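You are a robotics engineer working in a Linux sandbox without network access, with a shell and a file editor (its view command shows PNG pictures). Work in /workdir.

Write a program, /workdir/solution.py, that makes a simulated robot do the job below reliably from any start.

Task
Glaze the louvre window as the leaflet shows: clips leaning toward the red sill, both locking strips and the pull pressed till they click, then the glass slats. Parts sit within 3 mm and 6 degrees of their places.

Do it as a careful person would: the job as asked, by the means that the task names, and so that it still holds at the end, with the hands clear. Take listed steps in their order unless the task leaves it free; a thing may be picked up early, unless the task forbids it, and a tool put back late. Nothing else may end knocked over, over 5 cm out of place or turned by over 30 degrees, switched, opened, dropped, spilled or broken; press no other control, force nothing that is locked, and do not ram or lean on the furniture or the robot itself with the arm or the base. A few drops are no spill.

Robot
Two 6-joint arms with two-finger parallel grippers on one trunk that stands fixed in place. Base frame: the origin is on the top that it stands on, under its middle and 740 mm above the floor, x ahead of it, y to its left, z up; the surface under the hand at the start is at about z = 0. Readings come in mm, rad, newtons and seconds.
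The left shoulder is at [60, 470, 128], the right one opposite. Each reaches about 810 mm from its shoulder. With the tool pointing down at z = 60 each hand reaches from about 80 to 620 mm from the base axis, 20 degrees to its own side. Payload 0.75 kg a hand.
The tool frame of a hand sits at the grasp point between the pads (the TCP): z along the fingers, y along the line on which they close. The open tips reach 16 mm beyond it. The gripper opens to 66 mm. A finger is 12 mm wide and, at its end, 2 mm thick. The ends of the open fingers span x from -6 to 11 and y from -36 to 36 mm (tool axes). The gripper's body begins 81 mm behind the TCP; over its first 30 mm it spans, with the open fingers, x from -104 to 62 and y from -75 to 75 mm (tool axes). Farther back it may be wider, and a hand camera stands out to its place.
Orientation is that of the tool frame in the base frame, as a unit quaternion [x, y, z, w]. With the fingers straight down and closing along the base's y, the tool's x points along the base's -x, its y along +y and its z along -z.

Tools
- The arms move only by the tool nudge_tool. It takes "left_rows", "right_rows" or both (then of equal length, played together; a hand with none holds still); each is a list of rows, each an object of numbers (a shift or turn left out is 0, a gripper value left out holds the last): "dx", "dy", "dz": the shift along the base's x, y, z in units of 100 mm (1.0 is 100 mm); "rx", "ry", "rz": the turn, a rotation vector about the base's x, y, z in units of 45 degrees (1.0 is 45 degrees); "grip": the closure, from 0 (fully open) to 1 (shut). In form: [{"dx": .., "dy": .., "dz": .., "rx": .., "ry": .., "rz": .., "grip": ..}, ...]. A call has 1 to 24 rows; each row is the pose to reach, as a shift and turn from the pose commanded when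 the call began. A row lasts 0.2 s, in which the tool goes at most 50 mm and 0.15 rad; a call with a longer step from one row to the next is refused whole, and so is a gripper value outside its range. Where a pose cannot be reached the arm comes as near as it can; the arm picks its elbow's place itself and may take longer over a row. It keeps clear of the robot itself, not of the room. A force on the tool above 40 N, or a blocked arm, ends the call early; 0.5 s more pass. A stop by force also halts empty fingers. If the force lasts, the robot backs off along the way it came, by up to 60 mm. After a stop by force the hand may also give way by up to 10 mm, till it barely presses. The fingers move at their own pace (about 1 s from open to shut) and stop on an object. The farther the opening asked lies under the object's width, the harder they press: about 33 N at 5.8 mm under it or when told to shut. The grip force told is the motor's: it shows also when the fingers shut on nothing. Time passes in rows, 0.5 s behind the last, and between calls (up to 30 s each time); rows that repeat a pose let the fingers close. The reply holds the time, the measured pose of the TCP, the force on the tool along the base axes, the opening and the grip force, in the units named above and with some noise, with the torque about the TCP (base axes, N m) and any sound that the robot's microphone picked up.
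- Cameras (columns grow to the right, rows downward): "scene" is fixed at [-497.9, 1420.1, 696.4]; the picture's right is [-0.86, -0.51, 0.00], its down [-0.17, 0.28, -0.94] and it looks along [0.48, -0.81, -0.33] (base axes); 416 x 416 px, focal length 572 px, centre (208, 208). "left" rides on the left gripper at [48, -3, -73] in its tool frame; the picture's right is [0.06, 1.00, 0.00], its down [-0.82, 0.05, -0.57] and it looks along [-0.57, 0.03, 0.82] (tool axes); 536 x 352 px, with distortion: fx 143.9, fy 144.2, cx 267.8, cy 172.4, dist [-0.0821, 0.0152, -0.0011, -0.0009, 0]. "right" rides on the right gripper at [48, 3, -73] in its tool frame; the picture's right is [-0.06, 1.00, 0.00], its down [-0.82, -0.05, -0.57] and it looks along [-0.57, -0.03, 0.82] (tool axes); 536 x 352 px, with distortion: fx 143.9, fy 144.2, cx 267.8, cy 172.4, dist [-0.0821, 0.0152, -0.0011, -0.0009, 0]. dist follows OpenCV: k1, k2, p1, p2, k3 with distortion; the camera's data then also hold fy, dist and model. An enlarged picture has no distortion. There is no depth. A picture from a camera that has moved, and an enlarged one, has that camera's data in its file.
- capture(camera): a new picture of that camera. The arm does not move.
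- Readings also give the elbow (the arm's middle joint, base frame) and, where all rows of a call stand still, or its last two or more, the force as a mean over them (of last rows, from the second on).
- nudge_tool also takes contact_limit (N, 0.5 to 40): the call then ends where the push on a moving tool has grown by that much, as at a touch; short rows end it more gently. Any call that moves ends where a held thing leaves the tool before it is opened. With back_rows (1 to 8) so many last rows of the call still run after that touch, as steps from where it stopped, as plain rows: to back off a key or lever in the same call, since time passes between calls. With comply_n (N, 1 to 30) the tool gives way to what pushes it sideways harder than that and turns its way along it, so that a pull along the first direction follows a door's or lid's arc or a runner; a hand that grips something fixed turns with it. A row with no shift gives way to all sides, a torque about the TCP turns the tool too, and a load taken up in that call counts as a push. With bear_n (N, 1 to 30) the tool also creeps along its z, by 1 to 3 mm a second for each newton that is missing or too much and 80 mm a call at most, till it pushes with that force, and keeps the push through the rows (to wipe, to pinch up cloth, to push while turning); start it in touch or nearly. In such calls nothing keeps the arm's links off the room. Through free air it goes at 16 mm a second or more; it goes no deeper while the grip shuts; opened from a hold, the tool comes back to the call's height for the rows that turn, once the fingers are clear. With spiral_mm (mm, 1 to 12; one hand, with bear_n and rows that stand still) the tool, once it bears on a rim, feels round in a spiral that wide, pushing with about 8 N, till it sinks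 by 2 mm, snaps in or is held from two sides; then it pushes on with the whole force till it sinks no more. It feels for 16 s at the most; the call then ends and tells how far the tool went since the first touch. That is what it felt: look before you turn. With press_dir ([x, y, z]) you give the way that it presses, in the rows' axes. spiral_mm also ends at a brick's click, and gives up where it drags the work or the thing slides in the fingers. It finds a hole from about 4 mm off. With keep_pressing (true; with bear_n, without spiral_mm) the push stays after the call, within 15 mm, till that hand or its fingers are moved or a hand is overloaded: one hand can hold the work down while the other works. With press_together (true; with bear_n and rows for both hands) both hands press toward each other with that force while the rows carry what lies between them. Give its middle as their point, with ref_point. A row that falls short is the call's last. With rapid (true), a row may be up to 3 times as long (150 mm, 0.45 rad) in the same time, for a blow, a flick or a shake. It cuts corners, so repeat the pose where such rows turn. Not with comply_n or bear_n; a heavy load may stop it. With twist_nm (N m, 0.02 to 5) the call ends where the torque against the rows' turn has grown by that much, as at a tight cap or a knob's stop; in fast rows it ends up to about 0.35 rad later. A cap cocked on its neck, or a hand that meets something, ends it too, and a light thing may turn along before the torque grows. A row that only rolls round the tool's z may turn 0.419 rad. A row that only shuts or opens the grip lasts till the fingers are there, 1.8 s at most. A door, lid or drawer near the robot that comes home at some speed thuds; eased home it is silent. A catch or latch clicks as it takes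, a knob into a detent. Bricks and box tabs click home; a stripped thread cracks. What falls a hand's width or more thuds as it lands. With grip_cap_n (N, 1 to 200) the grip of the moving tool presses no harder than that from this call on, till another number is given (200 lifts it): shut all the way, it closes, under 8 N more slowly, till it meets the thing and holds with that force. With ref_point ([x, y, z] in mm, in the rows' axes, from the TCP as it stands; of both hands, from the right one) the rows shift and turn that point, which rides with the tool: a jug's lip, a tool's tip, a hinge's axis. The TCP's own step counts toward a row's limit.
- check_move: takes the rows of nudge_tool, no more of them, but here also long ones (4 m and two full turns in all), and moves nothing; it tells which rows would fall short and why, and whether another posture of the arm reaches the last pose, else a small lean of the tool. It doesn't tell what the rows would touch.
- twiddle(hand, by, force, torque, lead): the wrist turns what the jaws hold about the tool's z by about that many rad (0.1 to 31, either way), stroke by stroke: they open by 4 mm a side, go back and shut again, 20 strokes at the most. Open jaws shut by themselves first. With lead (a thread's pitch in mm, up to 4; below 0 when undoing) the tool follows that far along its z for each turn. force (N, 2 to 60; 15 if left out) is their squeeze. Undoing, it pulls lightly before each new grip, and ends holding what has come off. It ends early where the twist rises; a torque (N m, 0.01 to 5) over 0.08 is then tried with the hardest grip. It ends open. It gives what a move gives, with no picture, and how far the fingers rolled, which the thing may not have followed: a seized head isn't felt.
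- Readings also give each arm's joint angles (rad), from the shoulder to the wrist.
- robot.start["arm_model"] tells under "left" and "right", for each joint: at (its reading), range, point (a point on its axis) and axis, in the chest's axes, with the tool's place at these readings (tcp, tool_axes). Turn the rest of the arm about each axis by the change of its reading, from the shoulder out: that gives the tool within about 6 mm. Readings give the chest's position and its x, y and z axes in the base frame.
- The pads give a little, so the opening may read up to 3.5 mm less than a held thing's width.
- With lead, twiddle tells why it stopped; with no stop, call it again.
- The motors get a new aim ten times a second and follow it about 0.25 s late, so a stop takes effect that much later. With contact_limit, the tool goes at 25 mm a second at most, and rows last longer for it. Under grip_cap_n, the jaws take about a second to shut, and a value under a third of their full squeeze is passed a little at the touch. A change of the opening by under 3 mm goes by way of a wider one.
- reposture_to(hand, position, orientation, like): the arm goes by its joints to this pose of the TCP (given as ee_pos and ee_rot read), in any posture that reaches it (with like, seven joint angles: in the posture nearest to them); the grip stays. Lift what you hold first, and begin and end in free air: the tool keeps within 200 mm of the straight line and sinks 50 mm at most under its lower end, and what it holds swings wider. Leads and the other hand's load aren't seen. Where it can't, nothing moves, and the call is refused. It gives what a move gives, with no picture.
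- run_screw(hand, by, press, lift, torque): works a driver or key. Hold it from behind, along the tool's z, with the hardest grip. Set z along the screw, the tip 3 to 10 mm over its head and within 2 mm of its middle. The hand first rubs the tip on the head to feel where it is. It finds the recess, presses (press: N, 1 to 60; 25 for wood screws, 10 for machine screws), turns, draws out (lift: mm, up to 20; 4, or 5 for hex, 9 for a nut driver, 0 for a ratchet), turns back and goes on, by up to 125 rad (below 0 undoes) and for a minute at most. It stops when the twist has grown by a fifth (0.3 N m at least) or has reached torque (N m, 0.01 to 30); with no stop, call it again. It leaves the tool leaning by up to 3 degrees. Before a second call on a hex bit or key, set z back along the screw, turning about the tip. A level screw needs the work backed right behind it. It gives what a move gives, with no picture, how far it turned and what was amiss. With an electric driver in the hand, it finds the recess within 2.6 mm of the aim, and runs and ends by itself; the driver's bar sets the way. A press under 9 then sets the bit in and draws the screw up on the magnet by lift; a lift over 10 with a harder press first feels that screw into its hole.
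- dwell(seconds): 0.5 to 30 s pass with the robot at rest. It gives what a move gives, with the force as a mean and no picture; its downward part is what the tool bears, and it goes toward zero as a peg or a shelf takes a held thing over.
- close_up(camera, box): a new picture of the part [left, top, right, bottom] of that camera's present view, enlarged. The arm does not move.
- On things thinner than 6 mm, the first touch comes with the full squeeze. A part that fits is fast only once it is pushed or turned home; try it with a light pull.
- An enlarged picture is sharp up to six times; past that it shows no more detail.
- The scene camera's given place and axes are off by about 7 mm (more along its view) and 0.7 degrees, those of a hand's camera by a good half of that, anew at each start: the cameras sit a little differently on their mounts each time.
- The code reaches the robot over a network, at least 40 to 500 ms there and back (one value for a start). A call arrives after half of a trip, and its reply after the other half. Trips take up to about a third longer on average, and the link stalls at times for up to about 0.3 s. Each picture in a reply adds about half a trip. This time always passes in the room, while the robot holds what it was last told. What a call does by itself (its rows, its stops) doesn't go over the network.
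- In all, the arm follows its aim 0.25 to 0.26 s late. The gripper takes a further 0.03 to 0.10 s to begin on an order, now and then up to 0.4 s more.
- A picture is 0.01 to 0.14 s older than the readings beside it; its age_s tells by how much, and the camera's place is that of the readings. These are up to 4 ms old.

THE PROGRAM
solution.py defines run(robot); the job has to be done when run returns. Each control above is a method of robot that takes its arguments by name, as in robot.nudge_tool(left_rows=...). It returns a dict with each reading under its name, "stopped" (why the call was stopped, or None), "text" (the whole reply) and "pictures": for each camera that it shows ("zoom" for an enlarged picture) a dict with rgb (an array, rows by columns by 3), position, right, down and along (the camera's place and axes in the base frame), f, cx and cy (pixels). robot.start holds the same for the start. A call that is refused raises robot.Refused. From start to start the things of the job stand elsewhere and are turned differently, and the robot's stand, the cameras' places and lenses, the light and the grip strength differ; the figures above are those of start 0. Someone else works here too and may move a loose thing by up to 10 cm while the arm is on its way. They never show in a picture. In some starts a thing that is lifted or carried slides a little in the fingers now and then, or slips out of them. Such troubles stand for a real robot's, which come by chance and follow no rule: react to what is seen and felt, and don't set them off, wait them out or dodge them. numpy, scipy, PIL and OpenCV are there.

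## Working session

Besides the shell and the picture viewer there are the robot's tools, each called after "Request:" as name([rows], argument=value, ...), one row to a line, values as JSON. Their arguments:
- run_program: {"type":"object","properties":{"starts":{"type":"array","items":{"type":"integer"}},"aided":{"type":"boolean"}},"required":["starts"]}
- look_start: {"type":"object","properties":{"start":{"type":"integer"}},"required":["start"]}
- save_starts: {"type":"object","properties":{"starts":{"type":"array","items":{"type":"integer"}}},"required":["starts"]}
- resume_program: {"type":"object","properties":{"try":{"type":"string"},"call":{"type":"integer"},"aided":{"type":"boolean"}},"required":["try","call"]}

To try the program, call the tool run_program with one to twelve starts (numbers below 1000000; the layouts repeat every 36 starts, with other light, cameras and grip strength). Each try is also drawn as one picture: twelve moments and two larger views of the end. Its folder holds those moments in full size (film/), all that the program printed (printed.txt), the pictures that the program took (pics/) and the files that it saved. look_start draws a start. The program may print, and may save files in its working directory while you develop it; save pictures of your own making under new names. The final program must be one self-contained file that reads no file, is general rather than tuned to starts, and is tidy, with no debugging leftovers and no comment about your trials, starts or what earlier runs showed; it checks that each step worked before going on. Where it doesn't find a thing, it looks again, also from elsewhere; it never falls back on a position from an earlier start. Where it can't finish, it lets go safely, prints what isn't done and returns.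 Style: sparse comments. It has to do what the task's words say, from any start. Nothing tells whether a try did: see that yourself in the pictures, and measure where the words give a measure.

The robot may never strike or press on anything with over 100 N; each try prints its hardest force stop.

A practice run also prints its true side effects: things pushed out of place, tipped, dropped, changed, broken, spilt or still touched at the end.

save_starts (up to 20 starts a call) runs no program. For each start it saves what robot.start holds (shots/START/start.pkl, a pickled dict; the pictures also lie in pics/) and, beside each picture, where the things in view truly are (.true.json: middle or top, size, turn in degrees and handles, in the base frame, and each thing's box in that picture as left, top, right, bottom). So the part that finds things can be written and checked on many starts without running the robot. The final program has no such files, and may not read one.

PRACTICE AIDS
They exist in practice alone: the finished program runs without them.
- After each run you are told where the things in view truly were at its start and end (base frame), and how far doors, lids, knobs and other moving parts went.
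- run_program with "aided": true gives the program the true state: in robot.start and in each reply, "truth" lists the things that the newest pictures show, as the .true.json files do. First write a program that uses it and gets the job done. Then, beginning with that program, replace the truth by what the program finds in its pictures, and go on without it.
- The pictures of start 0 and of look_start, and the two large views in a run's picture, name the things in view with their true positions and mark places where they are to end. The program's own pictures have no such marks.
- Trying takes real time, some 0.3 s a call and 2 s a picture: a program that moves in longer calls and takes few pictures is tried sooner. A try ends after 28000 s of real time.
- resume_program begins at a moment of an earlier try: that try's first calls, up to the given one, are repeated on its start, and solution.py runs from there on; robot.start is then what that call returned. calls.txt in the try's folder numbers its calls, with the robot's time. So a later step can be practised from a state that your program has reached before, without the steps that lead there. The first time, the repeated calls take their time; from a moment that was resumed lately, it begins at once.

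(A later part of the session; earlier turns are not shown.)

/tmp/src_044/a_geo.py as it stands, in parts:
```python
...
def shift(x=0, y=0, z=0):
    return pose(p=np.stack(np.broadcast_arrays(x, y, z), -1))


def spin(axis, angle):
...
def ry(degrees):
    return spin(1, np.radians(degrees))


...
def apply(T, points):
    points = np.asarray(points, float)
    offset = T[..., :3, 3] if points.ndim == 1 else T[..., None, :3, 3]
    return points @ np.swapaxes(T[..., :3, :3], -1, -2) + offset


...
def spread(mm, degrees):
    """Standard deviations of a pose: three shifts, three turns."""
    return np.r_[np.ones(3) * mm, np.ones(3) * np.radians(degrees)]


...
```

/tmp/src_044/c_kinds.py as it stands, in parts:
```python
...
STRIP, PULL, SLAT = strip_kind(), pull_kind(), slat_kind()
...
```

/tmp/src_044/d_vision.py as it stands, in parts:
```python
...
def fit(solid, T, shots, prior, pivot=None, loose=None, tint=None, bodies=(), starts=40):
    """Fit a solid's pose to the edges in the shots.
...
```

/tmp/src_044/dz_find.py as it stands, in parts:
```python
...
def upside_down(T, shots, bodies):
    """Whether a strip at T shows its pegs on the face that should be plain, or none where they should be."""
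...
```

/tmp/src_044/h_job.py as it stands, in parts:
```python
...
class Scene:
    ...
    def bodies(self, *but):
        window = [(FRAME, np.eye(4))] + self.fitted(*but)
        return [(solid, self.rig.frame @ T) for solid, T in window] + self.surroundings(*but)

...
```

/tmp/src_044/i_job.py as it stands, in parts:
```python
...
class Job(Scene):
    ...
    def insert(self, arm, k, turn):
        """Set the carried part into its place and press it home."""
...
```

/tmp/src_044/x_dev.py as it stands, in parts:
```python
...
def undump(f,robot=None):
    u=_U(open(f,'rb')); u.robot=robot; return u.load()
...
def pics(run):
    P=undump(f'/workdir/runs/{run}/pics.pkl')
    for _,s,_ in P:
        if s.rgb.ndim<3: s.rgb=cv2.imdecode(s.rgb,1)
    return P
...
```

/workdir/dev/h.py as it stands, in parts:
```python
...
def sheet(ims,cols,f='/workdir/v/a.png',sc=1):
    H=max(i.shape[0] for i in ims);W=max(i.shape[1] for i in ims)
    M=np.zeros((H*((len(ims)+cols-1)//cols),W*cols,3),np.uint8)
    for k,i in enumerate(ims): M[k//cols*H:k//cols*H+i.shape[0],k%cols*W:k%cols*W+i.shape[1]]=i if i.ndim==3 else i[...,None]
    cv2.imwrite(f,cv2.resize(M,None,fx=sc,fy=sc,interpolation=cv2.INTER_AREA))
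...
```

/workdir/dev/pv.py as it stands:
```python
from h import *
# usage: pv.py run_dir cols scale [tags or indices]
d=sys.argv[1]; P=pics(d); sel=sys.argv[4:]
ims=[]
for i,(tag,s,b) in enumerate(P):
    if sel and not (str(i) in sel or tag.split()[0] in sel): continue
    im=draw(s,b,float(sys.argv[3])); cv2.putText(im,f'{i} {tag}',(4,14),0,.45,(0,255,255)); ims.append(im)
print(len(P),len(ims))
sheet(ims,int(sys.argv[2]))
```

```bash
cd /workdir; awk '/== mark k6 /{f=1} f' runs/044_start200/log.txt | cut -c1-200 | head -120
```

```text
== mark k6 call 281
> fill #281 t653 cpu54 6
> pick #281 t653 cpu54
> locate #281 t653 cpu54 ('strip', [362.0, -108.0, 15.0])
   seek strip 0.94 [ 361.1 -107.    16.8] tilt 2 low 6.2 pic 65
   plan inf
   snatch -0.1 right [ -0. -11.   6.] [-0.08  0.46 -0.88] 25.0 37.0
   #289 r approach w36.9 z59.6 miss [-2.1 -2.6 -0.6] [ 0.3  0.1 -0. ] F [-8. -7. -0.]
   fit approach strip q 0.96 d [-1.34 -0.41  1.26] [-0.27  0.3   0.07] pic 67
   #291 r grasp w36.9 z43.4 miss [-0.2  0.   0.4] [ 0.2  0.3 -0.2] F [-8. -7.  0.]
   #292 r settle w36.9 z35.5 miss [ 1.  -0.   0.5] [-0.   0.1 -0.1] F [1. 0. 3.]
   #293 r grasp w36.9 z20.5 miss [ 0.2 -0.1 -1.1] [ 0.  -0.  -0.1] F [ 1. -1.  4.]
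   width 22.8 of 25.0
   #295 r back_off w22.8 z68.5 miss [-0.5 -0.2 -1.4] [-0.   0.  -0.1] F [ 1.  1. -7.]
> lay_down #295 t690 cpu58 right
   #297 r lay_down w22.8 z19.5 miss [-0.   0.7  3.8] [ 0.1 -0.1 -0.5] F [1. 2. 7.]
   #299 r back_off w30.8 z50.0 miss [-0.3 -0.4 -0.7] [-0.   0.3  0.1] F [-1. -2. -6.]
!!  the strip had to be moved into the open
> recover #299 t704 cpu58
> pick #300 t706 cpu58
> locate #300 t706 cpu58 ('strip', [150.0, -2.0, 14.0])
   seek strip 0.71 [144.2  -1.6  21.7] tilt 175 low 10.5 pic 69
   plan 5.7 right [0. 1. 4.] [-0.   -0.5   0.87] 21 34
   #309 r approach w33.8 z57.2 miss [ 2.7 -1.1 -0.9] [ 0.2 -0.2 -0. ] F [ 4.  9. -2.]
   fit approach strip q 0.75 d [-3.62 -0.1  -6.36] [-0.47  0.33  0.02] pic 71
   #311 r grasp w33.8 z32.4 miss [-0.  -1.2 -1.3] [-0.1  0.1 -0. ] F [ -1. -10.   1.]
   #312 r settle w33.8 z24.8 miss [-0.9 -2.1 -1.1] [ 0.   0.4 -0.4] F [-2. -8.  2.]
   #313 r settle w33.8 z25.9 miss [ 1.4 -1.3 -0. ] [-0.1  0.2 -0. ] F [-4. -8.  2.]
   #314 r settle w33.8 z25.5 miss [ 0.2  0.4 -0.5] [ 0.  -0.1  0.2] F [-1. -7.  2.]
   #315 r grasp w33.8 z12.9 miss [ 0.2 -1.1 -0. ] [ 0. -0. -0.] F [-2. -8.  4.]
   width 21.7 of 21.0
   #317 r back_off w21.7 z61.8 miss [-0.2 -0.7 -0.8] [-0.1  0.1  0.1] F [-0.  0. -8.]
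> bring #317 t748 cpu60
   bring right [ inf 5.72]
> hand_over #317 t748 cpu61 right
   #323 l approach w33.8 z155.6 miss [-0.5 -0.7 -0.9] [-0.2 -0.1 -0.2] F [2. 8. 1.]
   fit approach strip q 0.60 d [ 5.7  -4.86 -3.01] [-0.09  0.75  0.41] pic 73
   #325 l grasp w33.8 z147.8 miss [-0.9 -0.1 -0.4] [-0.3 -0.2 -0.1] F [-3.  8.  2.]
   #326 l settle w33.8 z146.3 miss [-0.7 -0.5  0.5] [-0.2 -0.  -0.1] F [-2.  8.  2.]
   #327 l grasp w33.8 z141.1 miss [ 0.2 -1.1 -0.6] [-0.  -0.   0.2] F [-3.  8.  3.]
   width 20.5 of 21.0
   #330 r back_off w29.3 z176.7 miss [-0.4  0.  -1.8] [0.1 0.  0.4] F [-1.  0. -6.]
   bring left [1.61]
> insert #331 t785 cpu61 left 6
   sight left True 0.67 [-2.89 -0.4  -0.63 -0.    0.1   0.12]
   #335 l insert w20.1 z63.8 miss [-0.5 -0.2 -1.2] [-0.3  0.1  0.1] F [ 1. -1.  3.]
> watch #335 t798 cpu61 right ('strip', [410.0, 229.0, 119.0])
   sight left True 0.67 [-0.41  0.57 -0.23  0.12  0.44 -0.2 ]
   sight right True 0.80 [ 1.16  2.18 -0.18  0.38 -0.07 -0.3 ]
   fit check_grip strip q 0.63 d [-1.37 -1.25  2.92] [-0.63  0.85  0.48] pic 75
   tips [[1.8, -2.9, 16.5], [1.2, -2.9, 18.5]]
> watch #339 t805 cpu62 right ('strip', [407.0, 225.0, 57.0])
   sight left True 0.70 [-0.11  0.06 -0.44  0.01  0.17  0.05]
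   sight right True 0.84 [ 0.4   0.39 -0.34  0.2  -0.05 -0.16]
   fit check_grip strip q 0.63 d [-0.51 -1.31 -0.31] [-0.42  2.15  0.43] pic 77
   tips [[2.6, -3.6, 14.9], [2.1, -3.6, 18.5]]
   #343 l enter_pegs w20.1 z57.2 miss [ 1.   0.4 -0.6] [ 0.1 -0.2 -0.1] F [-11.   8.  -1.]
   #344 l settle w20.1 z54.3 miss [-0.4  1.   0. ] [-0.3 -0.   0.2] F [ 2. -0.  5.]
   #345 l settle w20.1 z55.2 miss [ 1.1 -0.7  0.9] [ 0.1 -0.3  0.1] F [-8.  4. -0.]
   #346 l settle w20.1 z52.2 miss [-1.6  0.6 -2.1] [-0.1  0.2  0.1] F [ 9. -6.  1.]
   #347 l enter_pegs w20.1 z45.9 miss [-0.4 -0.1 -0.9] [-0.1  0.2 -0. ] F [-1.  1.  4.]
   heights [2.58 1.78]
   sight left True 0.67 [-0.11  0.34  0.35  0.19  0.17  0.1 ]
   sight right True 0.85 [ 0.26  0.79  0.24  0.05 -0.09 -0.07]
   fit check_grip strip q 0.55 d [-0.45 -0.66 -2.56] [ 0.28 -1.31  0.44] pic 79
   fit check_grip strip q 0.73 d [-1.59 -0.33 -2.6 ] [ 0.32 -3.4   0.47] pic 81
!!  the strip is upside down
> recover #349 t818 cpu63
   #351 l back_off w19.8 z128.9 miss [ 1.1 -0.5  2. ] [ 0.1 -0.2  0. ] F [ 0.  0. -6.]
   examine 0.82 [ 0.23 -2.66 -3.6   0.19 10.32 -0.6 ] pic 83
> bring #354 t831 cpu64
   bring left [  inf   inf 10.81]
> hand_over #354 t831 cpu64 left
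   #360 r approach w33.8 z206.8 miss [-0.1 -1.  -1.4] [ 0.2 -0.1  0. ] F [ -9. -13.  -6.]
   fit approach strip q 0.54 d [ 0.65  3.17 -4.33] [0.41 0.51 0.81] pic 85
   #362 r grasp w33.8 z165.1 miss [ 0.3 -0.4 -1. ] [-0.   0.2 -0.1] F [2. 1. 4.]
   #363 r settle w33.8 z156.7 miss [ 0.8 -0.8 -1.2] [-0.1  0.1  0.1] F [-0. -1.  3.]
   #364 r settle w33.8 z157.4 miss [ 0.8 -0.  -0.5] [-0.1 -0.1  0.3] F [ -7. -10.  -4.]
   #365 r grasp w33.8 z149.0 miss [ 7.9 -2.2  4.6] [-0.7 -0.3  0.3] F [ 4. -1.  9.]
!!  the fingers met something at the strip
> recover #365 t863 cpu65
   #367 r back_off w33.8 z207.2 miss [-0.  -0.   0.2] [-0.   0.1  0.1] F [-1. -1. -5.]
   examine 0.64 [ 10.12 -23.6  -86.25 -71.9   -1.34  -8.42] pic 87
> bring #371 t879 cpu67
   bring left [inf inf inf]
> lay_down #371 t879 cpu68 left
!!  there is no room to lay the strip down
> recover #371 t879 cpu68
   examine 0.45 [  3.73 122.49 -32.76 -20.11  -0.93  -2.73] pic 89
!!  the strip is not made out in the hand
> recover #375 t888 cpu70
   examine 0.49 [  0.65  39.9  -31.57 -55.19  -2.69  -5.53] pic 91
!!  the strip is not made out in the hand
> recover #379 t896 cpu73
   examine 0.45 [ -9.86 -59.26  77.24 -56.29  -2.75  -5.39] pic 93
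!!  the strip is not made out in the hand
> recover #383 t904 cpu75
   examine 0.46 [  15.45   33.4  -102.57  100.9    -0.     11.66] pic 95
!!  the strip is not made out in the hand
> recover #387 t912 cpu77
   examine 0.44 [ 17.46 -51.38 -52.53 -52.48  -5.14 -11.58] pic 97
!!  the strip is not made out in the hand
> recover #391 t919 cpu80
   examine 0.40 [  4.31 -14.07 -16.73  -7.13   1.45  -2.9 ] pic 99
!!  the strip is not made out in the hand
> recover #395 t927 cpu82
   examine 0.42 [ -9.59   1.4   90.78 -55.86  -0.57  -6.95] pic 101
!!  the strip is not made out in the hand
> recover #399 t935 cpu84
   examine 0.36 [  0.55  -7.89 -18.15  -7.72   2.31  -1.01] pic 103
!!  the strip is not made out in the hand
> recover #403 t943 cpu87
   examine 0.37 [  6.86  -1.26 -47.64 110.35   0.98  11.61] pic 105
!!  the strip is not made out in the hand
> recover #407 t951 cpu89
   examine 0.42 [ -0.73 -27.24 -37.92 -26.85   1.9   -0.83] pic 107
!!  the strip is not made out in the hand
> recover #411 t959 cpu91
   examine 0.44 [  3.51  24.63 -65.2  -40.83  -0.2   -3.81] pic 109
!!  the strip is not made out in the hand
```

```bash
cd /workdir; for r in runs/044_*; do echo $r; grep '^!!' $r/log.txt | cut -c1-110 | sort | uniq -c; done
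```

```text
runs/044_start191
      1 !!  no free path for the left arm
      1 !!  no free path for the right arm
      1 !!  the black clip had to be moved into the open
      1 !!  the black clip is not where it was
      1 !!  the black clip was not held so that it could go in
      3 !!  the fingers did not close on the black clip
runs/044_start192
      1 !!  the black clip had to be moved into the open
      1 !!  the right arm stopped: stopped in row 3 (right hand): the force on the tool passed its limit at 42 N (the 
      1 !!  the strip had to be moved into the open
      1 !!  the strip is not where it was
runs/044_start195
      1 !!  the strip had to be moved into the open
runs/044_start198
runs/044_start199
      4 !!  the black clip is not made out in the hand
      1 !!  the fingers reach too far round the strip
      1 !!  the white clip is not where it was
runs/044_start200
      1 !!  the fingers met something at the strip
      1 !!  the strip had to be moved into the open
     12 !!  the strip is not made out in the hand
      1 !!  the strip is upside down
      2 !!  there is no room to lay the strip down
runs/044_start206
      1 !!  the left arm stopped: stopped in row 11 (left hand): the force on the tool passed its limit at 40 N (the r
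      1 !!  the left arm stopped: stopped in row 5 (left hand): the force on the tool passed its limit at 40 N (the re
      1 !!  the pull had to be moved into the open
      4 !!  the slat is not where it was
runs/044_start207
      1 !!  the black clip is not made out in the hand
runs/044_start221
      1 !!  the black clip had to be moved into the open
      1 !!  the pull had to be moved into the open
runs/044_start223
      1 !!  the white clip had to be moved into the open
```

```bash
cd /workdir; python3 dev/pv.py 044_start200 4 .75 65 66 69 70 73 74 75 76 81 82 83 84 85 86 87 88 89 90 91 92
```

```text
113 20
```

View /workdir/v/a.png

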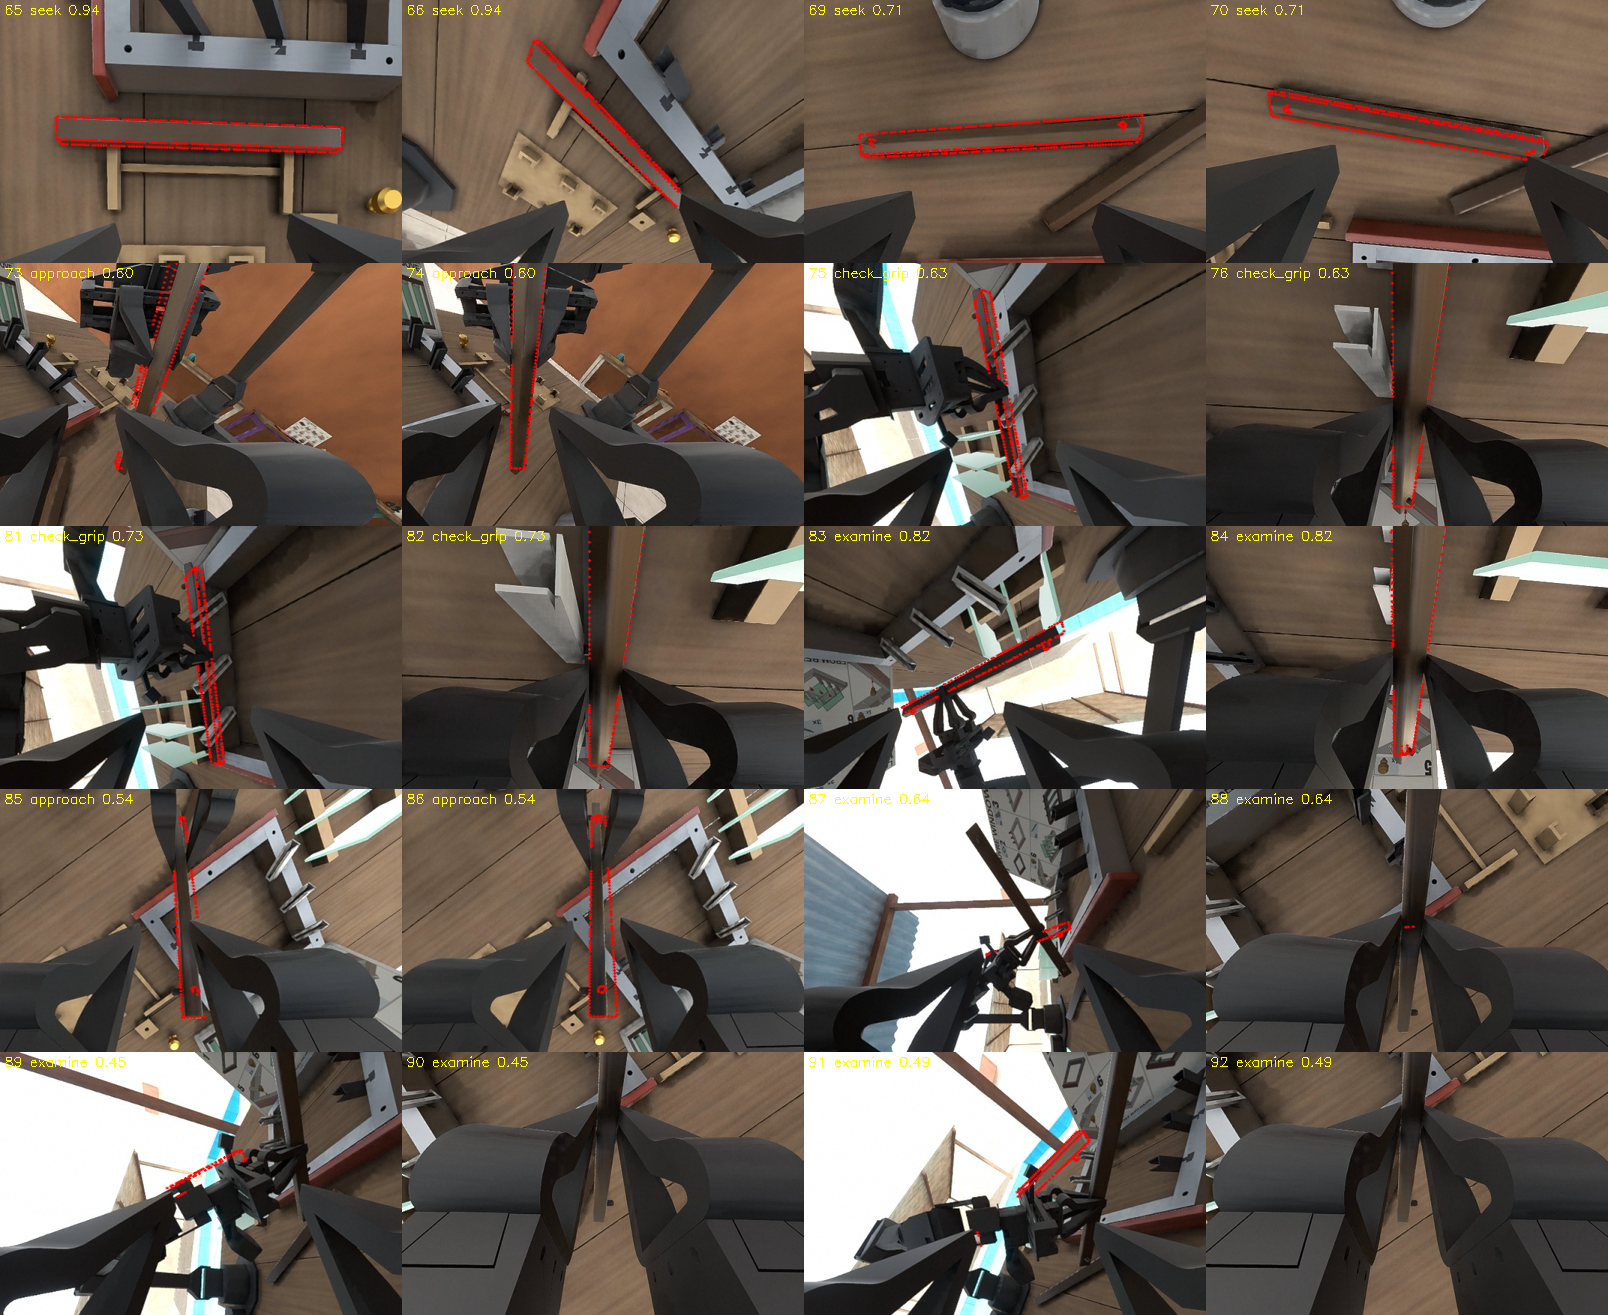

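```bash
cd /workdir; grep -hE "seek strip" runs/03[468]_*/log.txt runs/044_*/log.txt | awk '{print $3, $(NF-4), $(NF-2)}' | sort -k2,2n | awk '{printf "%s/%s/%s  ", $1,$2,$3} END{print ""}'; for r in 192 195 199; do echo "== $r"; awk '/== mark k6 /{f=1} /== mark k8 /{f=0} f' runs/044_start$r/log.txt | grep -E '^(!!|> (hand|lay|ins)|   (seek|bring|plan|snatch|examine|width))|fit (appr|check)' | cut -c1-110; done
```

```text
0.03/0/6.6  0.86/0/5.8  0.89/0/6.5  0.91/0/5.1  0.92/0/3.5  0.93/0/3.3  0.96/0/4.5  0.87/1/0.9  0.88/1/4.9  0.89/1/4.1  0.90/1/3.4  0.90/1/4.3  0.90/1/6.0  0.90/1/6.4  0.91/1/7.1  0.92/1/3.2  0.92/1/4.5  0.92/1/5.0  0.92/1/6.3  0.93/1/3.8  0.93/1/6.3  0.94/1/4.0  0.94/1/4.1  0.94/1/5.0  0.94/1/6.8  0.95/1/-1.4  0.95/1/4.4  0.95/1/5.4  0.95/1/5.4  0.95/1/5.4  0.96/1/0.2  0.96/1/2.3  0.96/1/2.3  0.96/1/3.4  0.96/1/3.8  0.96/1/3.9  0.96/1/4.7  0.96/1/6.0  0.96/1/6.4  0.97/1/3.9  0.97/1/4.3  0.97/1/5.3  0.97/1/5.8  0.98/1/6.1  0.00/2/4.9  0.82/2/5.6  0.85/2/4.1  0.85/2/6.7  0.86/2/6.8  0.87/2/2.5  0.89/2/3.0  0.89/2/5.7  0.91/2/5.7  0.92/2/0.5  0.93/2/-1.1  0.94/2/-1.9  0.94/2/0.5  0.94/2/6.2  0.95/2/-1.0  0.95/2/4.0  0.95/2/5.2  0.96/2/-0.3  0.96/2/7.9  0.97/2/4.7  0.69/3/4.1  0.82/3/-0.4  0.85/3/-0.9  0.88/3/-2.4  0.88/3/6.7  0.90/3/6.9  0.91/3/2.6  0.91/3/4.6  0.93/3/34.7  0.94/3/3.0  0.94/3/5.0  0.95/3/-0.4  0.97/3/-1.2  0.97/3/6.2  0.88/4/1.7  0.90/4/6.7  0.95/4/0.1  0.94/5/7.4  0.95/5/-0.8  0.58/28/16.9  0.81/39/-0.9  0.57/44/-3.4  0.62/88/-5.7  0.78/88/-8.1  0.85/88/-1.5  0.83/89/-6.3  0.77/90/-1.9  0.71/93/-0.5  0.80/93/0.7  0.68/97/-3.2  0.62/164/2.2  0.60/175/-2.8  0.71/175/10.5  0.76/177/-5.4  0.89/177/-1.0  0.67/178/-0.5  0.79/180/0.8  
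== 192
   seek strip 0.94 [262.6 -96.   17.7] tilt 1 low 6.8 pic 70
   plan 3.1 right [ -0. -36.   8.] [ 0.    0.34 -0.94] 21 34
   fit approach strip q 0.93 d [0.48 0.14 0.7 ] [ 0.08 -0.15 -0.  ] pic 72
   width 19.8 of 21.0
   bring right [1.82]
> insert #321 t635 cpu60 right 6
   fit check_grip strip q 0.70 d [-0.36  0.18 -2.36] [-0.02 -0.68  0.03] pic 74
   fit check_grip strip q 0.75 d [-0.48 -2.13 -0.22] [ 0.19 -0.51 -0.05] pic 77
> inspect #343 t676 cpu62 ('strip', [216.0, 91.0, 41.0])
   seek strip 0.88 [ 363.8 -205.    12.2] tilt 4 low 1.7 pic 81
   plan inf
   snatch -2.4 right [0. 0. 8.] [ 0.01  0.07 -1.  ] 21.0 33.0
   fit approach strip q 0.95 d [-0.87  0.07  2.35] [-0.73 -3.74 -0.2 ] pic 83
   width 20.1 of 21.0
> lay_down #365 t734 cpu66 right
!!  the strip had to be moved into the open
   seek strip 0.96 [ 448.5 -427.2   10. ] tilt 2 low -0.3 pic 85
   plan 10.5 right [ 0. 16.  7.] [-0.   -0.77 -0.64] 21 34
   fit approach strip q 0.57 d [ 1.91  1.12 -1.74] [ 0.09  1.7  -0.13] pic 87
   fit approach strip q 0.43 d [ 3.52  1.44 -1.86] [ 0.14  2.62 -0.14] pic 89
!!  the strip is not where it was
   seek strip 0.90 [ 447.  -427.2   13.4] tilt 1 low 3.4 pic 91
   plan 10.7 right [ 0. 37.  7.] [-0.   -0.77 -0.64] 21 34
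   fit approach strip q 0.83 d [-2.88 -0.55 -3.16] [-0.42  1.14  0.17] pic 93
!!  the right arm stopped: stopped in row 3 (right hand): the force on the tool passed its limit at 42 N (the 
   seek strip 0.96 [ 446.  -426.8   12.4] tilt 1 low 2.3 pic 95
   plan 11.4 right [ 0. 58.  7.] [-0.   -0.77 -0.64] 21 34
   fit approach strip q 0.89 d [1.49 0.33 0.88] [0.27 2.98 0.19] pic 97
   width 20.1 of 21.0
   bring right [ inf 8.45]
> hand_over #409 t822 cpu73 right
   fit approach strip q 0.74 d [-0.62  0.61  0.49] [-0.56 -0.15  0.09] pic 99
   width 20.1 of 21.0
   bring left [1.33]
> insert #421 t849 cpu73 left 7
   fit check_grip strip q 0.68 d [0.61 0.98 0.21] [0.41 1.16 0.32] pic 101
   fit check_grip strip q 0.80 d [-0.57  1.08 -0.47] [0.16 0.11 0.15] pic 103
   fit check_grip strip q 0.79 d [-0.27 -1.48  2.31] [-0.05  0.41  0.15] pic 105
   fit check_grip strip q 0.73 d [ 0.23  0.14 -1.13] [0.45 0.23 0.15] pic 107
   fit check_grip strip q 0.77 d [ 0.58  0.32 -0.55] [0.04 1.55 0.16] pic 109
> inspect #460 t917 cpu77 ('strip', [484.0, 93.0, 41.0])
== 195
   seek strip 0.87 [ 349.3 -158.2   12.8] tilt 2 low 2.5 pic 65
   plan 8.2 right [0. 1. 7.] [-0.   -0.71 -0.71] 21 34
   fit approach strip q 0.79 d [-1.23 -1.1   2.09] [0.1  0.18 0.55] pic 67
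   width 20.2 of 21.0
   bring right [ inf 8.23]
> hand_over #298 t593 cpu56 right
   fit approach strip q 0.89 d [-0.8   2.68 -3.72] [-0.9  -0.65  0.17] pic 69
   width 19.9 of 21.0
   bring left [3.39]
> insert #310 t616 cpu57 left 6
   fit check_grip strip q 0.82 d [-1.43  0.4   2.47] [ 1.6  -0.38  0.71] pic 71
   fit check_grip strip q 0.86 d [-0.21 -0.06 -0.22] [-1.29  0.67  0.66] pic 73
> inspect #335 t669 cpu58 ('strip', [285.0, 256.0, 41.0])
   seek strip 0.89 [303.6 -51.9   9.6] tilt 177 low -1.0 pic 77
   plan inf
   snatch 0.9 right [-0. 42.  4.] [-0.    0.06 -1.  ] 21.0 33.0
   fit approach strip q 0.87 d [2.43 0.84 0.27] [-0.1   1.72 -0.09] pic 79
   width 20.2 of 21.0
> lay_down #356 t713 cpu63 right
!!  the strip had to be moved into the open
   seek strip 0.79 [ 448.2 -454.6   10.8] tilt 180 low 0.8 pic 81
   plan 6.8 right [0. 0. 4.] [0. 0. 1.] 21 34
   fit approach strip q 0.87 d [-2.97 -2.46  2.  ] [ 0.18 -0.7   0.1 ] pic 83
   width 19.9 of 21.0
   bring right [ inf 6.28]
> hand_over #377 t757 cpu65 right
   fit approach strip q 0.85 d [-0.7  -0.49 -3.29] [-1.32 -0.5   0.27] pic 85
   width 19.9 of 21.0
   bring left [1.71]
> insert #392 t788 cpu66 left 7
   fit check_grip strip q 0.77 d [-4.07  0.25  2.37] [0.21 0.58 0.36] pic 87
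   fit check_grip strip q 0.82 d [ 0.61  0.58 -1.13] [0.46 2.95 0.62] pic 89
   fit check_grip strip q 0.87 d [-0.57  0.17 -0.37] [0.85 2.66 0.85] pic 91
   fit check_grip strip q 0.87 d [0.2  0.34 0.03] [0.46 2.49 0.48] pic 94
   fit check_grip strip q 0.85 d [-1.56  0.13  0.4 ] [0.24 1.13 0.31] pic 96
   fit check_grip strip q 0.86 d [ 0.83  0.36 -0.82] [-0.1   1.98  0.39] pic 98
> inspect #431 t855 cpu70 ('strip', [289.0, -15.0, 43.0])
== 199
   seek strip 0.97 [ 356.4 -110.1   14.8] tilt 1 low 3.9 pic 87
   plan 7.1 right [ 0. 16.  7.] [-0.   -0.77 -0.64] 21 34
   fit approach strip q 0.77 d [ 0.91 -0.87  2.21] [-0.63  0.77  0.08] pic 89
   width 19.8 of 21.0
   bring right [ inf 7.05]
> hand_over #354 t876 cpu62 right
   fit approach strip q 0.88 d [-0.06  3.88 -3.68] [ 0.41 -0.03  0.22] pic 91
   width 20.1 of 21.0
   bring left [2.02]
> insert #367 t912 cpu63 left 6
   fit check_grip strip q 0.75 d [1.54 0.6  4.96] [ 0.08  1.9  -0.22] pic 93
!!  the fingers reach too far round the strip
   examine 0.79 [ 0.19  4.08  1.83 -0.14  1.51  0.17] pic 95
   bring left [inf inf 9.9]
> hand_over #380 t946 cpu65 left
   fit approach strip q 0.83 d [-0.07  1.85 -0.85] [-0.4  -0.78  0.35] pic 97
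   width 20.1 of 21.0
   bring right [ inf 8.91]
> hand_over #394 t988 cpu66 right
   fit approach strip q 0.66 d [-0.01 -1.84 -1.88] [ 1.49 -0.29  0.23] pic 99
   width 19.8 of 21.0
   bring left [1.5]
> insert #406 t1019 cpu66 left 6
   fit check_grip strip q 0.77 d [-0.26  0.26 -0.47] [-1.14 -0.63  0.46] pic 101
   fit check_grip strip q 0.79 d [-0.06  0.54  0.  ] [0.2  1.72 0.5 ] pic 103
> inspect #422 t1050 cpu68 ('strip', [324.0, 305.0, 40.0])
   seek strip 0.91 [ 146.6 -312.3   12.8] tilt 3 low 2.6 pic 108
   plan 2.3 right [ -0. -29.   8.] [ 0.    0.34 -0.94] 21 34
   fit approach strip q 0.91 d [ 1.02 -1.69  0.39] [ 0.03 -0.65  0.07] pic 110
   width 20.1 of 21.0
   bring right [1.98]
> insert #438 t1082 cpu70 right 7
   fit check_grip strip q 0.89 d [ 2.86 -0.25  0.56] [-0.5   0.56 -0.12] pic 112
   fit check_grip strip q 0.82 d [0.55 0.62 0.68] [-0.31 -0.48 -0.23] pic 114
> inspect #461 t1136 cpu72 ('strip', [335.0, 37.0, 43.0])
```

```bash
cd /workdir; cat > /tmp/s1.py <<'EOF'
import sys; sys.path.insert(0,'/workdir/dev')
from h import *
P=pics('044_start200'); shots=[P[69][1],P[70][1]]; rough=P[69][2][0][1]
job,_=undump('/workdir/runs/044_start200/k6.pkl')
part=min((p for p in job.parts if p.kind is STRIP),key=lambda p:abs(p.T[0,3]-362)); bodies=job.bodies(part)
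level=shift(*apply(rough,(0,0,6))[:2])@spin(2,np.arctan2(-rough[0,1],rough[1,1]))
for z,roll in ((20,0),(14,0),(6,180),(10,90),(10,-90),(11,45),(11,-45),(11,38),(11,-38)):
  for rep in range(2):
    T,q,_=fit(STRIP.solid,level@shift(z=z)@ry(roll)@shift(z=-6),shots,spread((2.5,6,2),(2,1.5,1.5)),loose=spread(1.2,.25),bodies=bodies)
    print(z,roll,'%.2f'%q,apply(T,(0,0,6)),'tilt %.0f'%np.degrees(np.arccos(T[2,2])),'low %.1f'%apply(T,STRIP.solid.corners)[:,2].min(), upside_down(T,shots,bodies))
sheet([cv2.resize(np.uint8(s.rgb)[100:260,60:480,::-1],None,fx=3,fy=3,interpolation=cv2.INTER_CUBIC) for s in shots],1)
EOF
OMP_NUM_THREADS=1 python3 /tmp/s1.py
```

```text
20 0 0.70 [142.77  -1.89  18.03] tilt 5 low 3.8 True
20 0 0.71 [142.65  -1.56  17.41] tilt 5 low 2.9 True
14 0 0.72 [142.21  -2.37  13.95] tilt 5 low -1.4 True
14 0 0.71 [142.18  -2.44  14.07] tilt 5 low -1.3 True
6 180 0.48 [140.37   0.51   5.09] tilt 177 low -1.4 False
6 180 0.42 [140.29  -2.88   5.65] tilt 177 low -1.1 False
10 90 0.45 [141.4   -1.82  16.82] tilt 87 low 5.5 False
10 90 0.55 [147.58  -0.03   8.2 ] tilt 89 low -2.5 False
10 -90 0.48 [147.72  -1.89   8.66] tilt 91 low -2.7 False
10 -90 0.45 [147.73   2.8    6.81] tilt 91 low -3.7 False
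11 45 0.94 [141.91  -1.87  11.43] tilt 45 low -0.3 False
11 45 0.94 [141.91  -1.88  11.43] tilt 45 low -0.3 False
11 -45 0.58 [140.28   0.67   9.27] tilt 46 low -2.6 True
11 -45 0.57 [140.43   0.88  11.03] tilt 47 low -0.6 True
11 38 0.94 [141.44  -1.78  11.33] tilt 44 low -0.5 False
11 38 0.93 [141.44  -0.75  11.1 ] tilt 44 low -0.8 False
11 -38 0.66 [140.52  -0.82  13.67] tilt 33 low 0.5 True
11 -38 0.65 [140.33  -2.12  13.27] tilt 33 low 0.1 True
```

View /workdir/v/a.png

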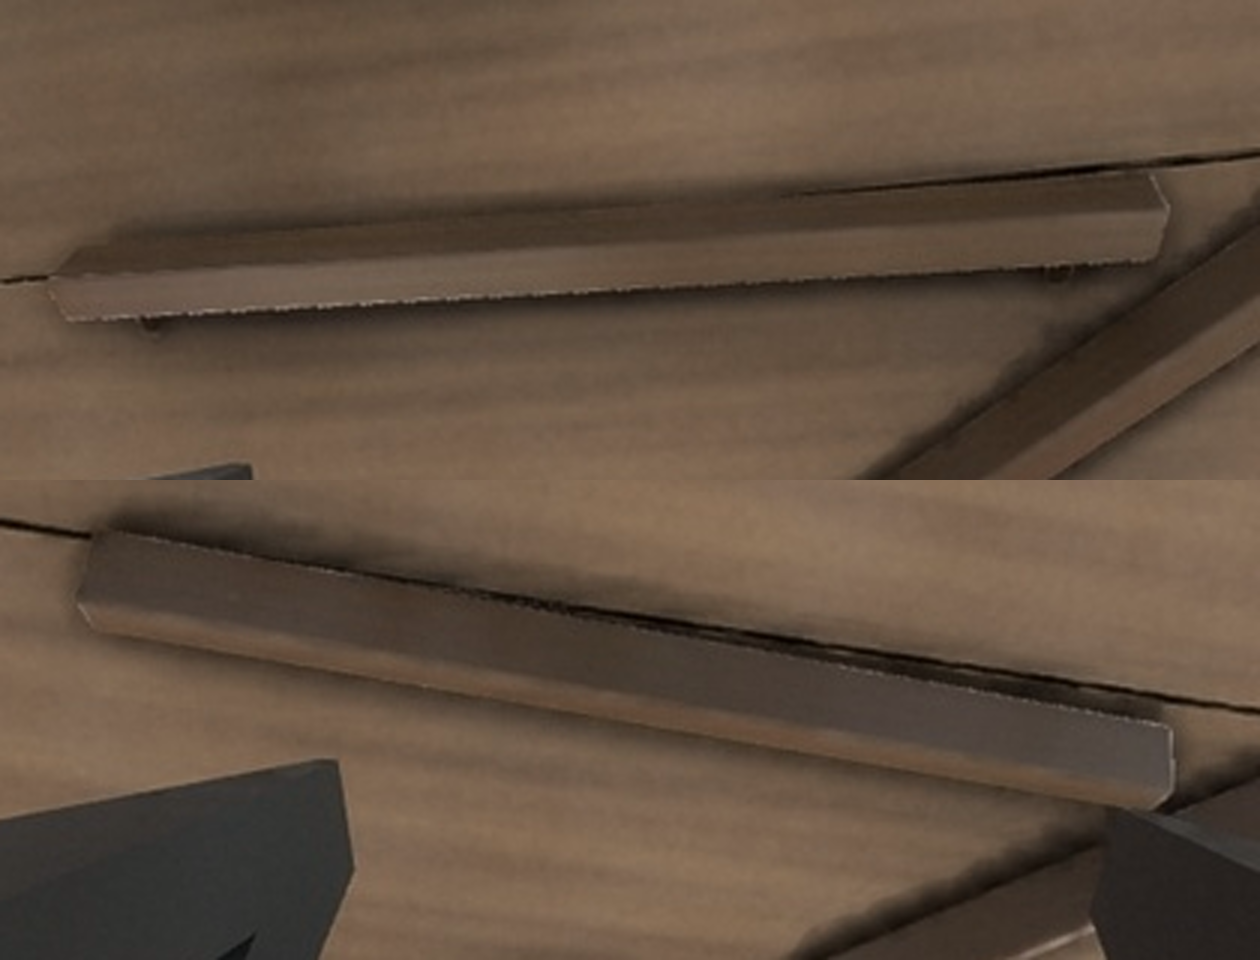

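```bash
cd /workdir; awk '/== mark k9 /{f=1} f' runs/044_start206/log.txt | grep -vE '^   (sight|#[0-9]+ [lr] (settle|enter))|^> (watch|lock)' | cut -c1-130 | head -120
```

```text
== mark k9 call 422
> fill #422 t788 cpu68 9
> pick #422 t788 cpu69
> locate #422 t788 cpu69 ('slat', [377.0, 415.0, 51.0])
   seek slat 0.97 [377.2 415.4  54.1] tilt 0 low 9.0 pic 114
   plan 0.2 left [0. 0. 3.] [-0.  0. -1.] 5 18
   #431 l approach w18.1 z122.9 miss [ 0.4 -0.1  0.8] [0.1 0.  0.1] F [10.  0.  1.]
   fit approach slat q 0.59 d [ 0.82 -0.53 -0.83] [-0.54 -0.25 -0.08] pic 116
   fit approach slat q 0.56 d [ 0.83 -1.42 -0.7 ] [-0.54 -0.52 -0.11] pic 118
!!  the slat is not where it was
> recover #432 t811 cpu70
   #434 l back_off w18.1 z121.2 miss [ 0.  -0.4 -0.7] [0.  0.1 0.2] F [-10.   1.  -2.]
> pick #434 t815 cpu70
> locate #434 t815 cpu70 ('slat', [317.0, 413.0, 54.0])
   seek slat 0.72 [317.4 414.8  54.1] tilt 0 low 9.0 pic 120
   plan 1.4 left [12. -0.  3.] [-0.17  0.   -0.98] 5 18
   #442 l approach w18.1 z120.1 miss [ 1.4  0.3 -1. ] [ 0.   0.2 -0.4] F [-8. -1. -2.]
   fit approach slat q 0.54 d [-0.71  1.99 -0.89] [ 0.36  0.3  -0.04] pic 122
   fit approach slat q 0.53 d [-0.78  4.02 -0.55] [ 0.37  0.5  -0.07] pic 124
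!!  the slat is not where it was
> recover #443 t833 cpu71
   #445 l back_off w18.1 z120.5 miss [ 0.3  0.5 -0.9] [ 0.1 -0.1 -0.4] F [ 7. -2.  1.]
> pick #445 t838 cpu71
> locate #445 t838 cpu72 ('slat', [257.0, 414.0, 55.0])
   seek slat 0.81 [256.9 415.7  55. ] tilt 0 low 9.6 pic 126
   plan 1.6 left [ 0.  0. 15.] [-0.  0. -1.] 5 18
   #453 l approach w17.8 z134.3 miss [ 0.1 -0.1 -0.6] [-0.2  0.   0.1] F [ 8. -1.  2.]
   fit approach slat q 0.73 d [ 0.86  0.37 -1.27] [-0.17 -0.09 -0.07] pic 128
   #455 l grasp w17.8 z93.5 miss [-1.2  0.5  0.8] [-0.2 -0.  -0.1] F [ 0. -0.  4.]
   #457 l grasp w17.8 z68.9 miss [ 0.8 -0.4  0.2] [ 0.   0.1 -0. ] F [ 2. -0.  4.]
   width 4.8 of 5.0
   #459 l back_off w4.8 z137.7 miss [-1.2 -1.8 -0.8] [0.  0.  0.4] F [ 0.  0. -8.]
> bring #459 t865 cpu73
   bring left [0.]
> insert #459 t865 cpu73 left 9
   #463 l insert w4.8 z165.6 miss [ 0.6  0.8 -2.4] [-0.1  0.   0.1] F [-4.  3. -5.]
   fit check_grip slat q 0.89 d [-1.36 -0.27 -0.15] [-0.68  0.46  0.4 ] pic 130
   tips [[0.8, -1.2, 105.7], [0.8, -0.2, 107.7]]
   fit check_grip slat q 0.87 d [-0.11  0.09  1.3 ] [-0.81  0.06  0.3 ] pic 132
   tips [[0.6, 0.7, 52.9], [0.6, 0.9, 53.9]]
   #474 l insert w4.8 z76.4 miss [1.1 1.3 2.7] [ 0.1 -0.1  0.1] F [-7. 10.  3.]
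   heights [ 0.21 -0.02]
   #475 l insert w4.8 z76.5 miss [0.1 0.  0.1] [ 0. -0.  0.] F [-1. -1. -3.]
   #477 l back_off w12.6 z124.6 miss [-1.6 -1.4  1.2] [ 0.1  0.1 -0.1] F [ 0. -1. -6.]
> inspect #477 t905 cpu74 ('slat', [366.0, 31.0, 64.0])
END 9 0.85 off 2.8 apart 4.8 turned 2.9 [-0.53 -1.95  1.93 -2.91  0.09 -0.08] 3 pic 134
== mark k10 call 479
> fill #479 t905 cpu75 10
> pick #479 t905 cpu75
> locate #479 t905 cpu75 ('slat', [377.0, 415.0, 54.0])
   seek slat 0.82 [376.5 415.8  55.2] tilt 0 low 9.9 pic 136
   plan 0.2 left [0. 0. 3.] [-0.  0. -1.] 5 18
   #488 l approach w18.1 z123.3 miss [ 0.9 -1.4  0.2] [ 0.1  0.  -0.1] F [10. -0.  1.]
   fit approach slat q 0.54 d [ 1.74 -1.04 -1.5 ] [-0.38 -0.65 -0.09] pic 138
   fit approach slat q 0.53 d [ 1.79 -2.48 -1.15] [-0.38 -0.94 -0.1 ] pic 140
!!  the slat is not where it was
> recover #489 t928 cpu76
   #491 l back_off w18.1 z123.7 miss [-0.8 -0.2  0.6] [0.  0.  0.1] F [-10.   0.  -2.]
> pick #491 t933 cpu76
> locate #491 t933 cpu77 ('slat', [317.0, 415.0, 54.0])
   seek slat 0.81 [317.4 415.1  54.6] tilt 0 low 9.6 pic 142
   plan 1.4 left [-0.  0.  3.] [-0.34  0.   -0.94] 5 18
   #498 l approach w17.8 z117.7 miss [-1.8 -1.1 -1. ] [ 0.2  0.1 -0.2] F [-8.  2. -3.]
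   fit approach slat q 0.49 d [-0.78  0.72 -1.18] [ 0.31  0.4  -0.08] pic 144
   fit approach slat q 0.40 d [-3.27  0.14 -3.34] [ 4.03 -1.23  0.42] pic 146
!!  the slat is not where it was
> recover #499 t946 cpu78
   #501 l back_off w17.8 z119.4 miss [ 1.2 -1.8  0.6] [-0.3 -0.  -0. ] F [ 7. -0.  2.]
> pick #501 t951 cpu78
> locate #501 t951 cpu78 ('slat', [376.0, 416.0, 55.0])
   seek slat 0.80 [377.3 415.7  55.3] tilt 0 low 9.6 pic 148
   plan 1.7 left [ 0.  0. 15.] [-0.  0. -1.] 5 18
   #509 l approach w17.4 z134.8 miss [-0.2  0.2 -0.5] [-0.1 -0.   0.1] F [10. -1.  1.]
   fit approach slat q 0.71 d [ 0.67  0.41 -3.13] [-0.39 -0.38 -0.  ] pic 150
   #511 l grasp w17.4 z91.5 miss [-0.9 -0.6  0.4] [-0.3  0.1  0. ] F [1. 0. 5.]
   #513 l grasp w17.4 z66.7 miss [-0.5  0.2 -0.5] [-0.  -0.1 -0.2] F [ 2. -1.  4.]
   width 4.8 of 5.0
   #515 l back_off w4.8 z134.8 miss [-1.3 -0.1 -0.8] [-0.1 -0.1  0.1] F [ 0.  0. -8.]
> bring #515 t979 cpu79
   bring left [0.]
> insert #515 t979 cpu79 left 10
   #519 l insert w4.8 z164.4 miss [ 0.2 -0.2 -3.1] [-0.   0.1 -0.1] F [ 5. -2. -4.]
   fit check_grip slat q 0.94 d [0.47 0.25 1.25] [-0.67  0.39  0.35] pic 152
   tips [[0.2, -1.4, 105.8], [0.2, 1.0, 107.6]]
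   fit check_grip slat q 0.86 d [0.38 0.03 0.7 ] [-0.55  0.89  0.52] pic 154
   tips [[0.6, 0.5, 53.0], [0.6, 1.5, 55.7]]
   #530 l insert w4.8 z74.9 miss [1.6 2.4 2.5] [ 0.1  0.  -0.2] F [-1.  3.  6.]
   heights [0.49 0.55]
   #531 l insert w4.8 z75.2 miss [0.2 0.  0.3] [-0.1  0.   0.2] F [-4.  2. -4.]
   #533 l back_off w12.6 z123.6 miss [1.  0.3 1.7] [ 0.4 -0.1  0.1] F [-0. -1. -7.]
> inspect #533 t1017 cpu80 ('slat', [379.0, 105.0, 65.0])
END 10 0.71 off 2.0 apart 2.3 turned 0.7 [ 0.2   0.14  1.99 -0.67  0.01  0.24] 3 pic 156
== mark k11 call 535
> fill #535 t1017 cpu81 11
> pick #535 t1017 cpu81
> locate #535 t1017 cpu81 ('slat', [317.0, 415.0, 55.0])
   seek slat 0.83 [316.8 415.1  54.6] tilt 0 low 9.3 pic 158
   plan 0.2 left [0. 0. 3.] [-0.  0. -1.] 5 18
   #544 l approach w18.1 z122.8 miss [ 1.2 -0.3  0.2] [ 0.1 -0.   0. ] F [10.  0.  2.]
   fit approach slat q 0.79 d [-1.41  0.09 -1.94] [-3.76  0.13  0.31] pic 160
   #546 l grasp w18.1 z80.3 miss [-0.2  0.7  0.7] [-0.1  0.2 -0.2] F [3. 1. 2.]
   #548 l grasp w18.1 z55.9 miss [-0.3 -0.4  0.2] [-0.   0.2 -0.1] F [1. 2. 4.]
   width 4.8 of 5.0
   #550 nudge_tool | stopped in row 11 (left hand): the force on the tool passed its limit at 40 N (the readings are from after th
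!!  the left arm stopped: stopped in row 11 (left hand): the force on the tool passed its limit at 40 N (the readings are from aft
> recover #552 t1053 cpu82
   examine 0.74 [ -0.35   0.63 -17.56   0.76 -20.84   0.14] pic 162
> bring #557 t1062 cpu83
   bring left [0.85]
> insert #557 t1062 cpu83 left 11
   #560 nudge_tool | stopped in row 5 (left hand): the force on the tool passed its limit at 40 N (the readings are from after the
!!  the left arm stopped: stopped in row 5 (left hand): the force on the tool passed its limit at 40 N (the readings are from afte
> recover #562 t1073 cpu84
   examine 0.80 [-2.19 -0.33 -5.44 -1.12 -4.63  0.41] pic 164
> bring #567 t1082 cpu85
   bring left [3.12]
> insert #567 t1082 cpu85 left 11
   #573 l insert w4.8 z175.5 miss [-0.2  0.2 -0.3] [0.  0.2 0.1] F [-1. -1. -4.]
   fit check_grip slat q 0.84 d [ 2.3  -0.48  0.68] [-0.61 -0.22  0.31] pic 166
   tips [[-2.2, 1.0, 109.2], [-2.2, 0.3, 109.0]]
```

```bash
cd /workdir; python3 dev/pv.py 044_start206 4 .75 116 117 122 123 128 129 144 145 158 159 160 161 162 163 164 165
```

```text
172 16
```

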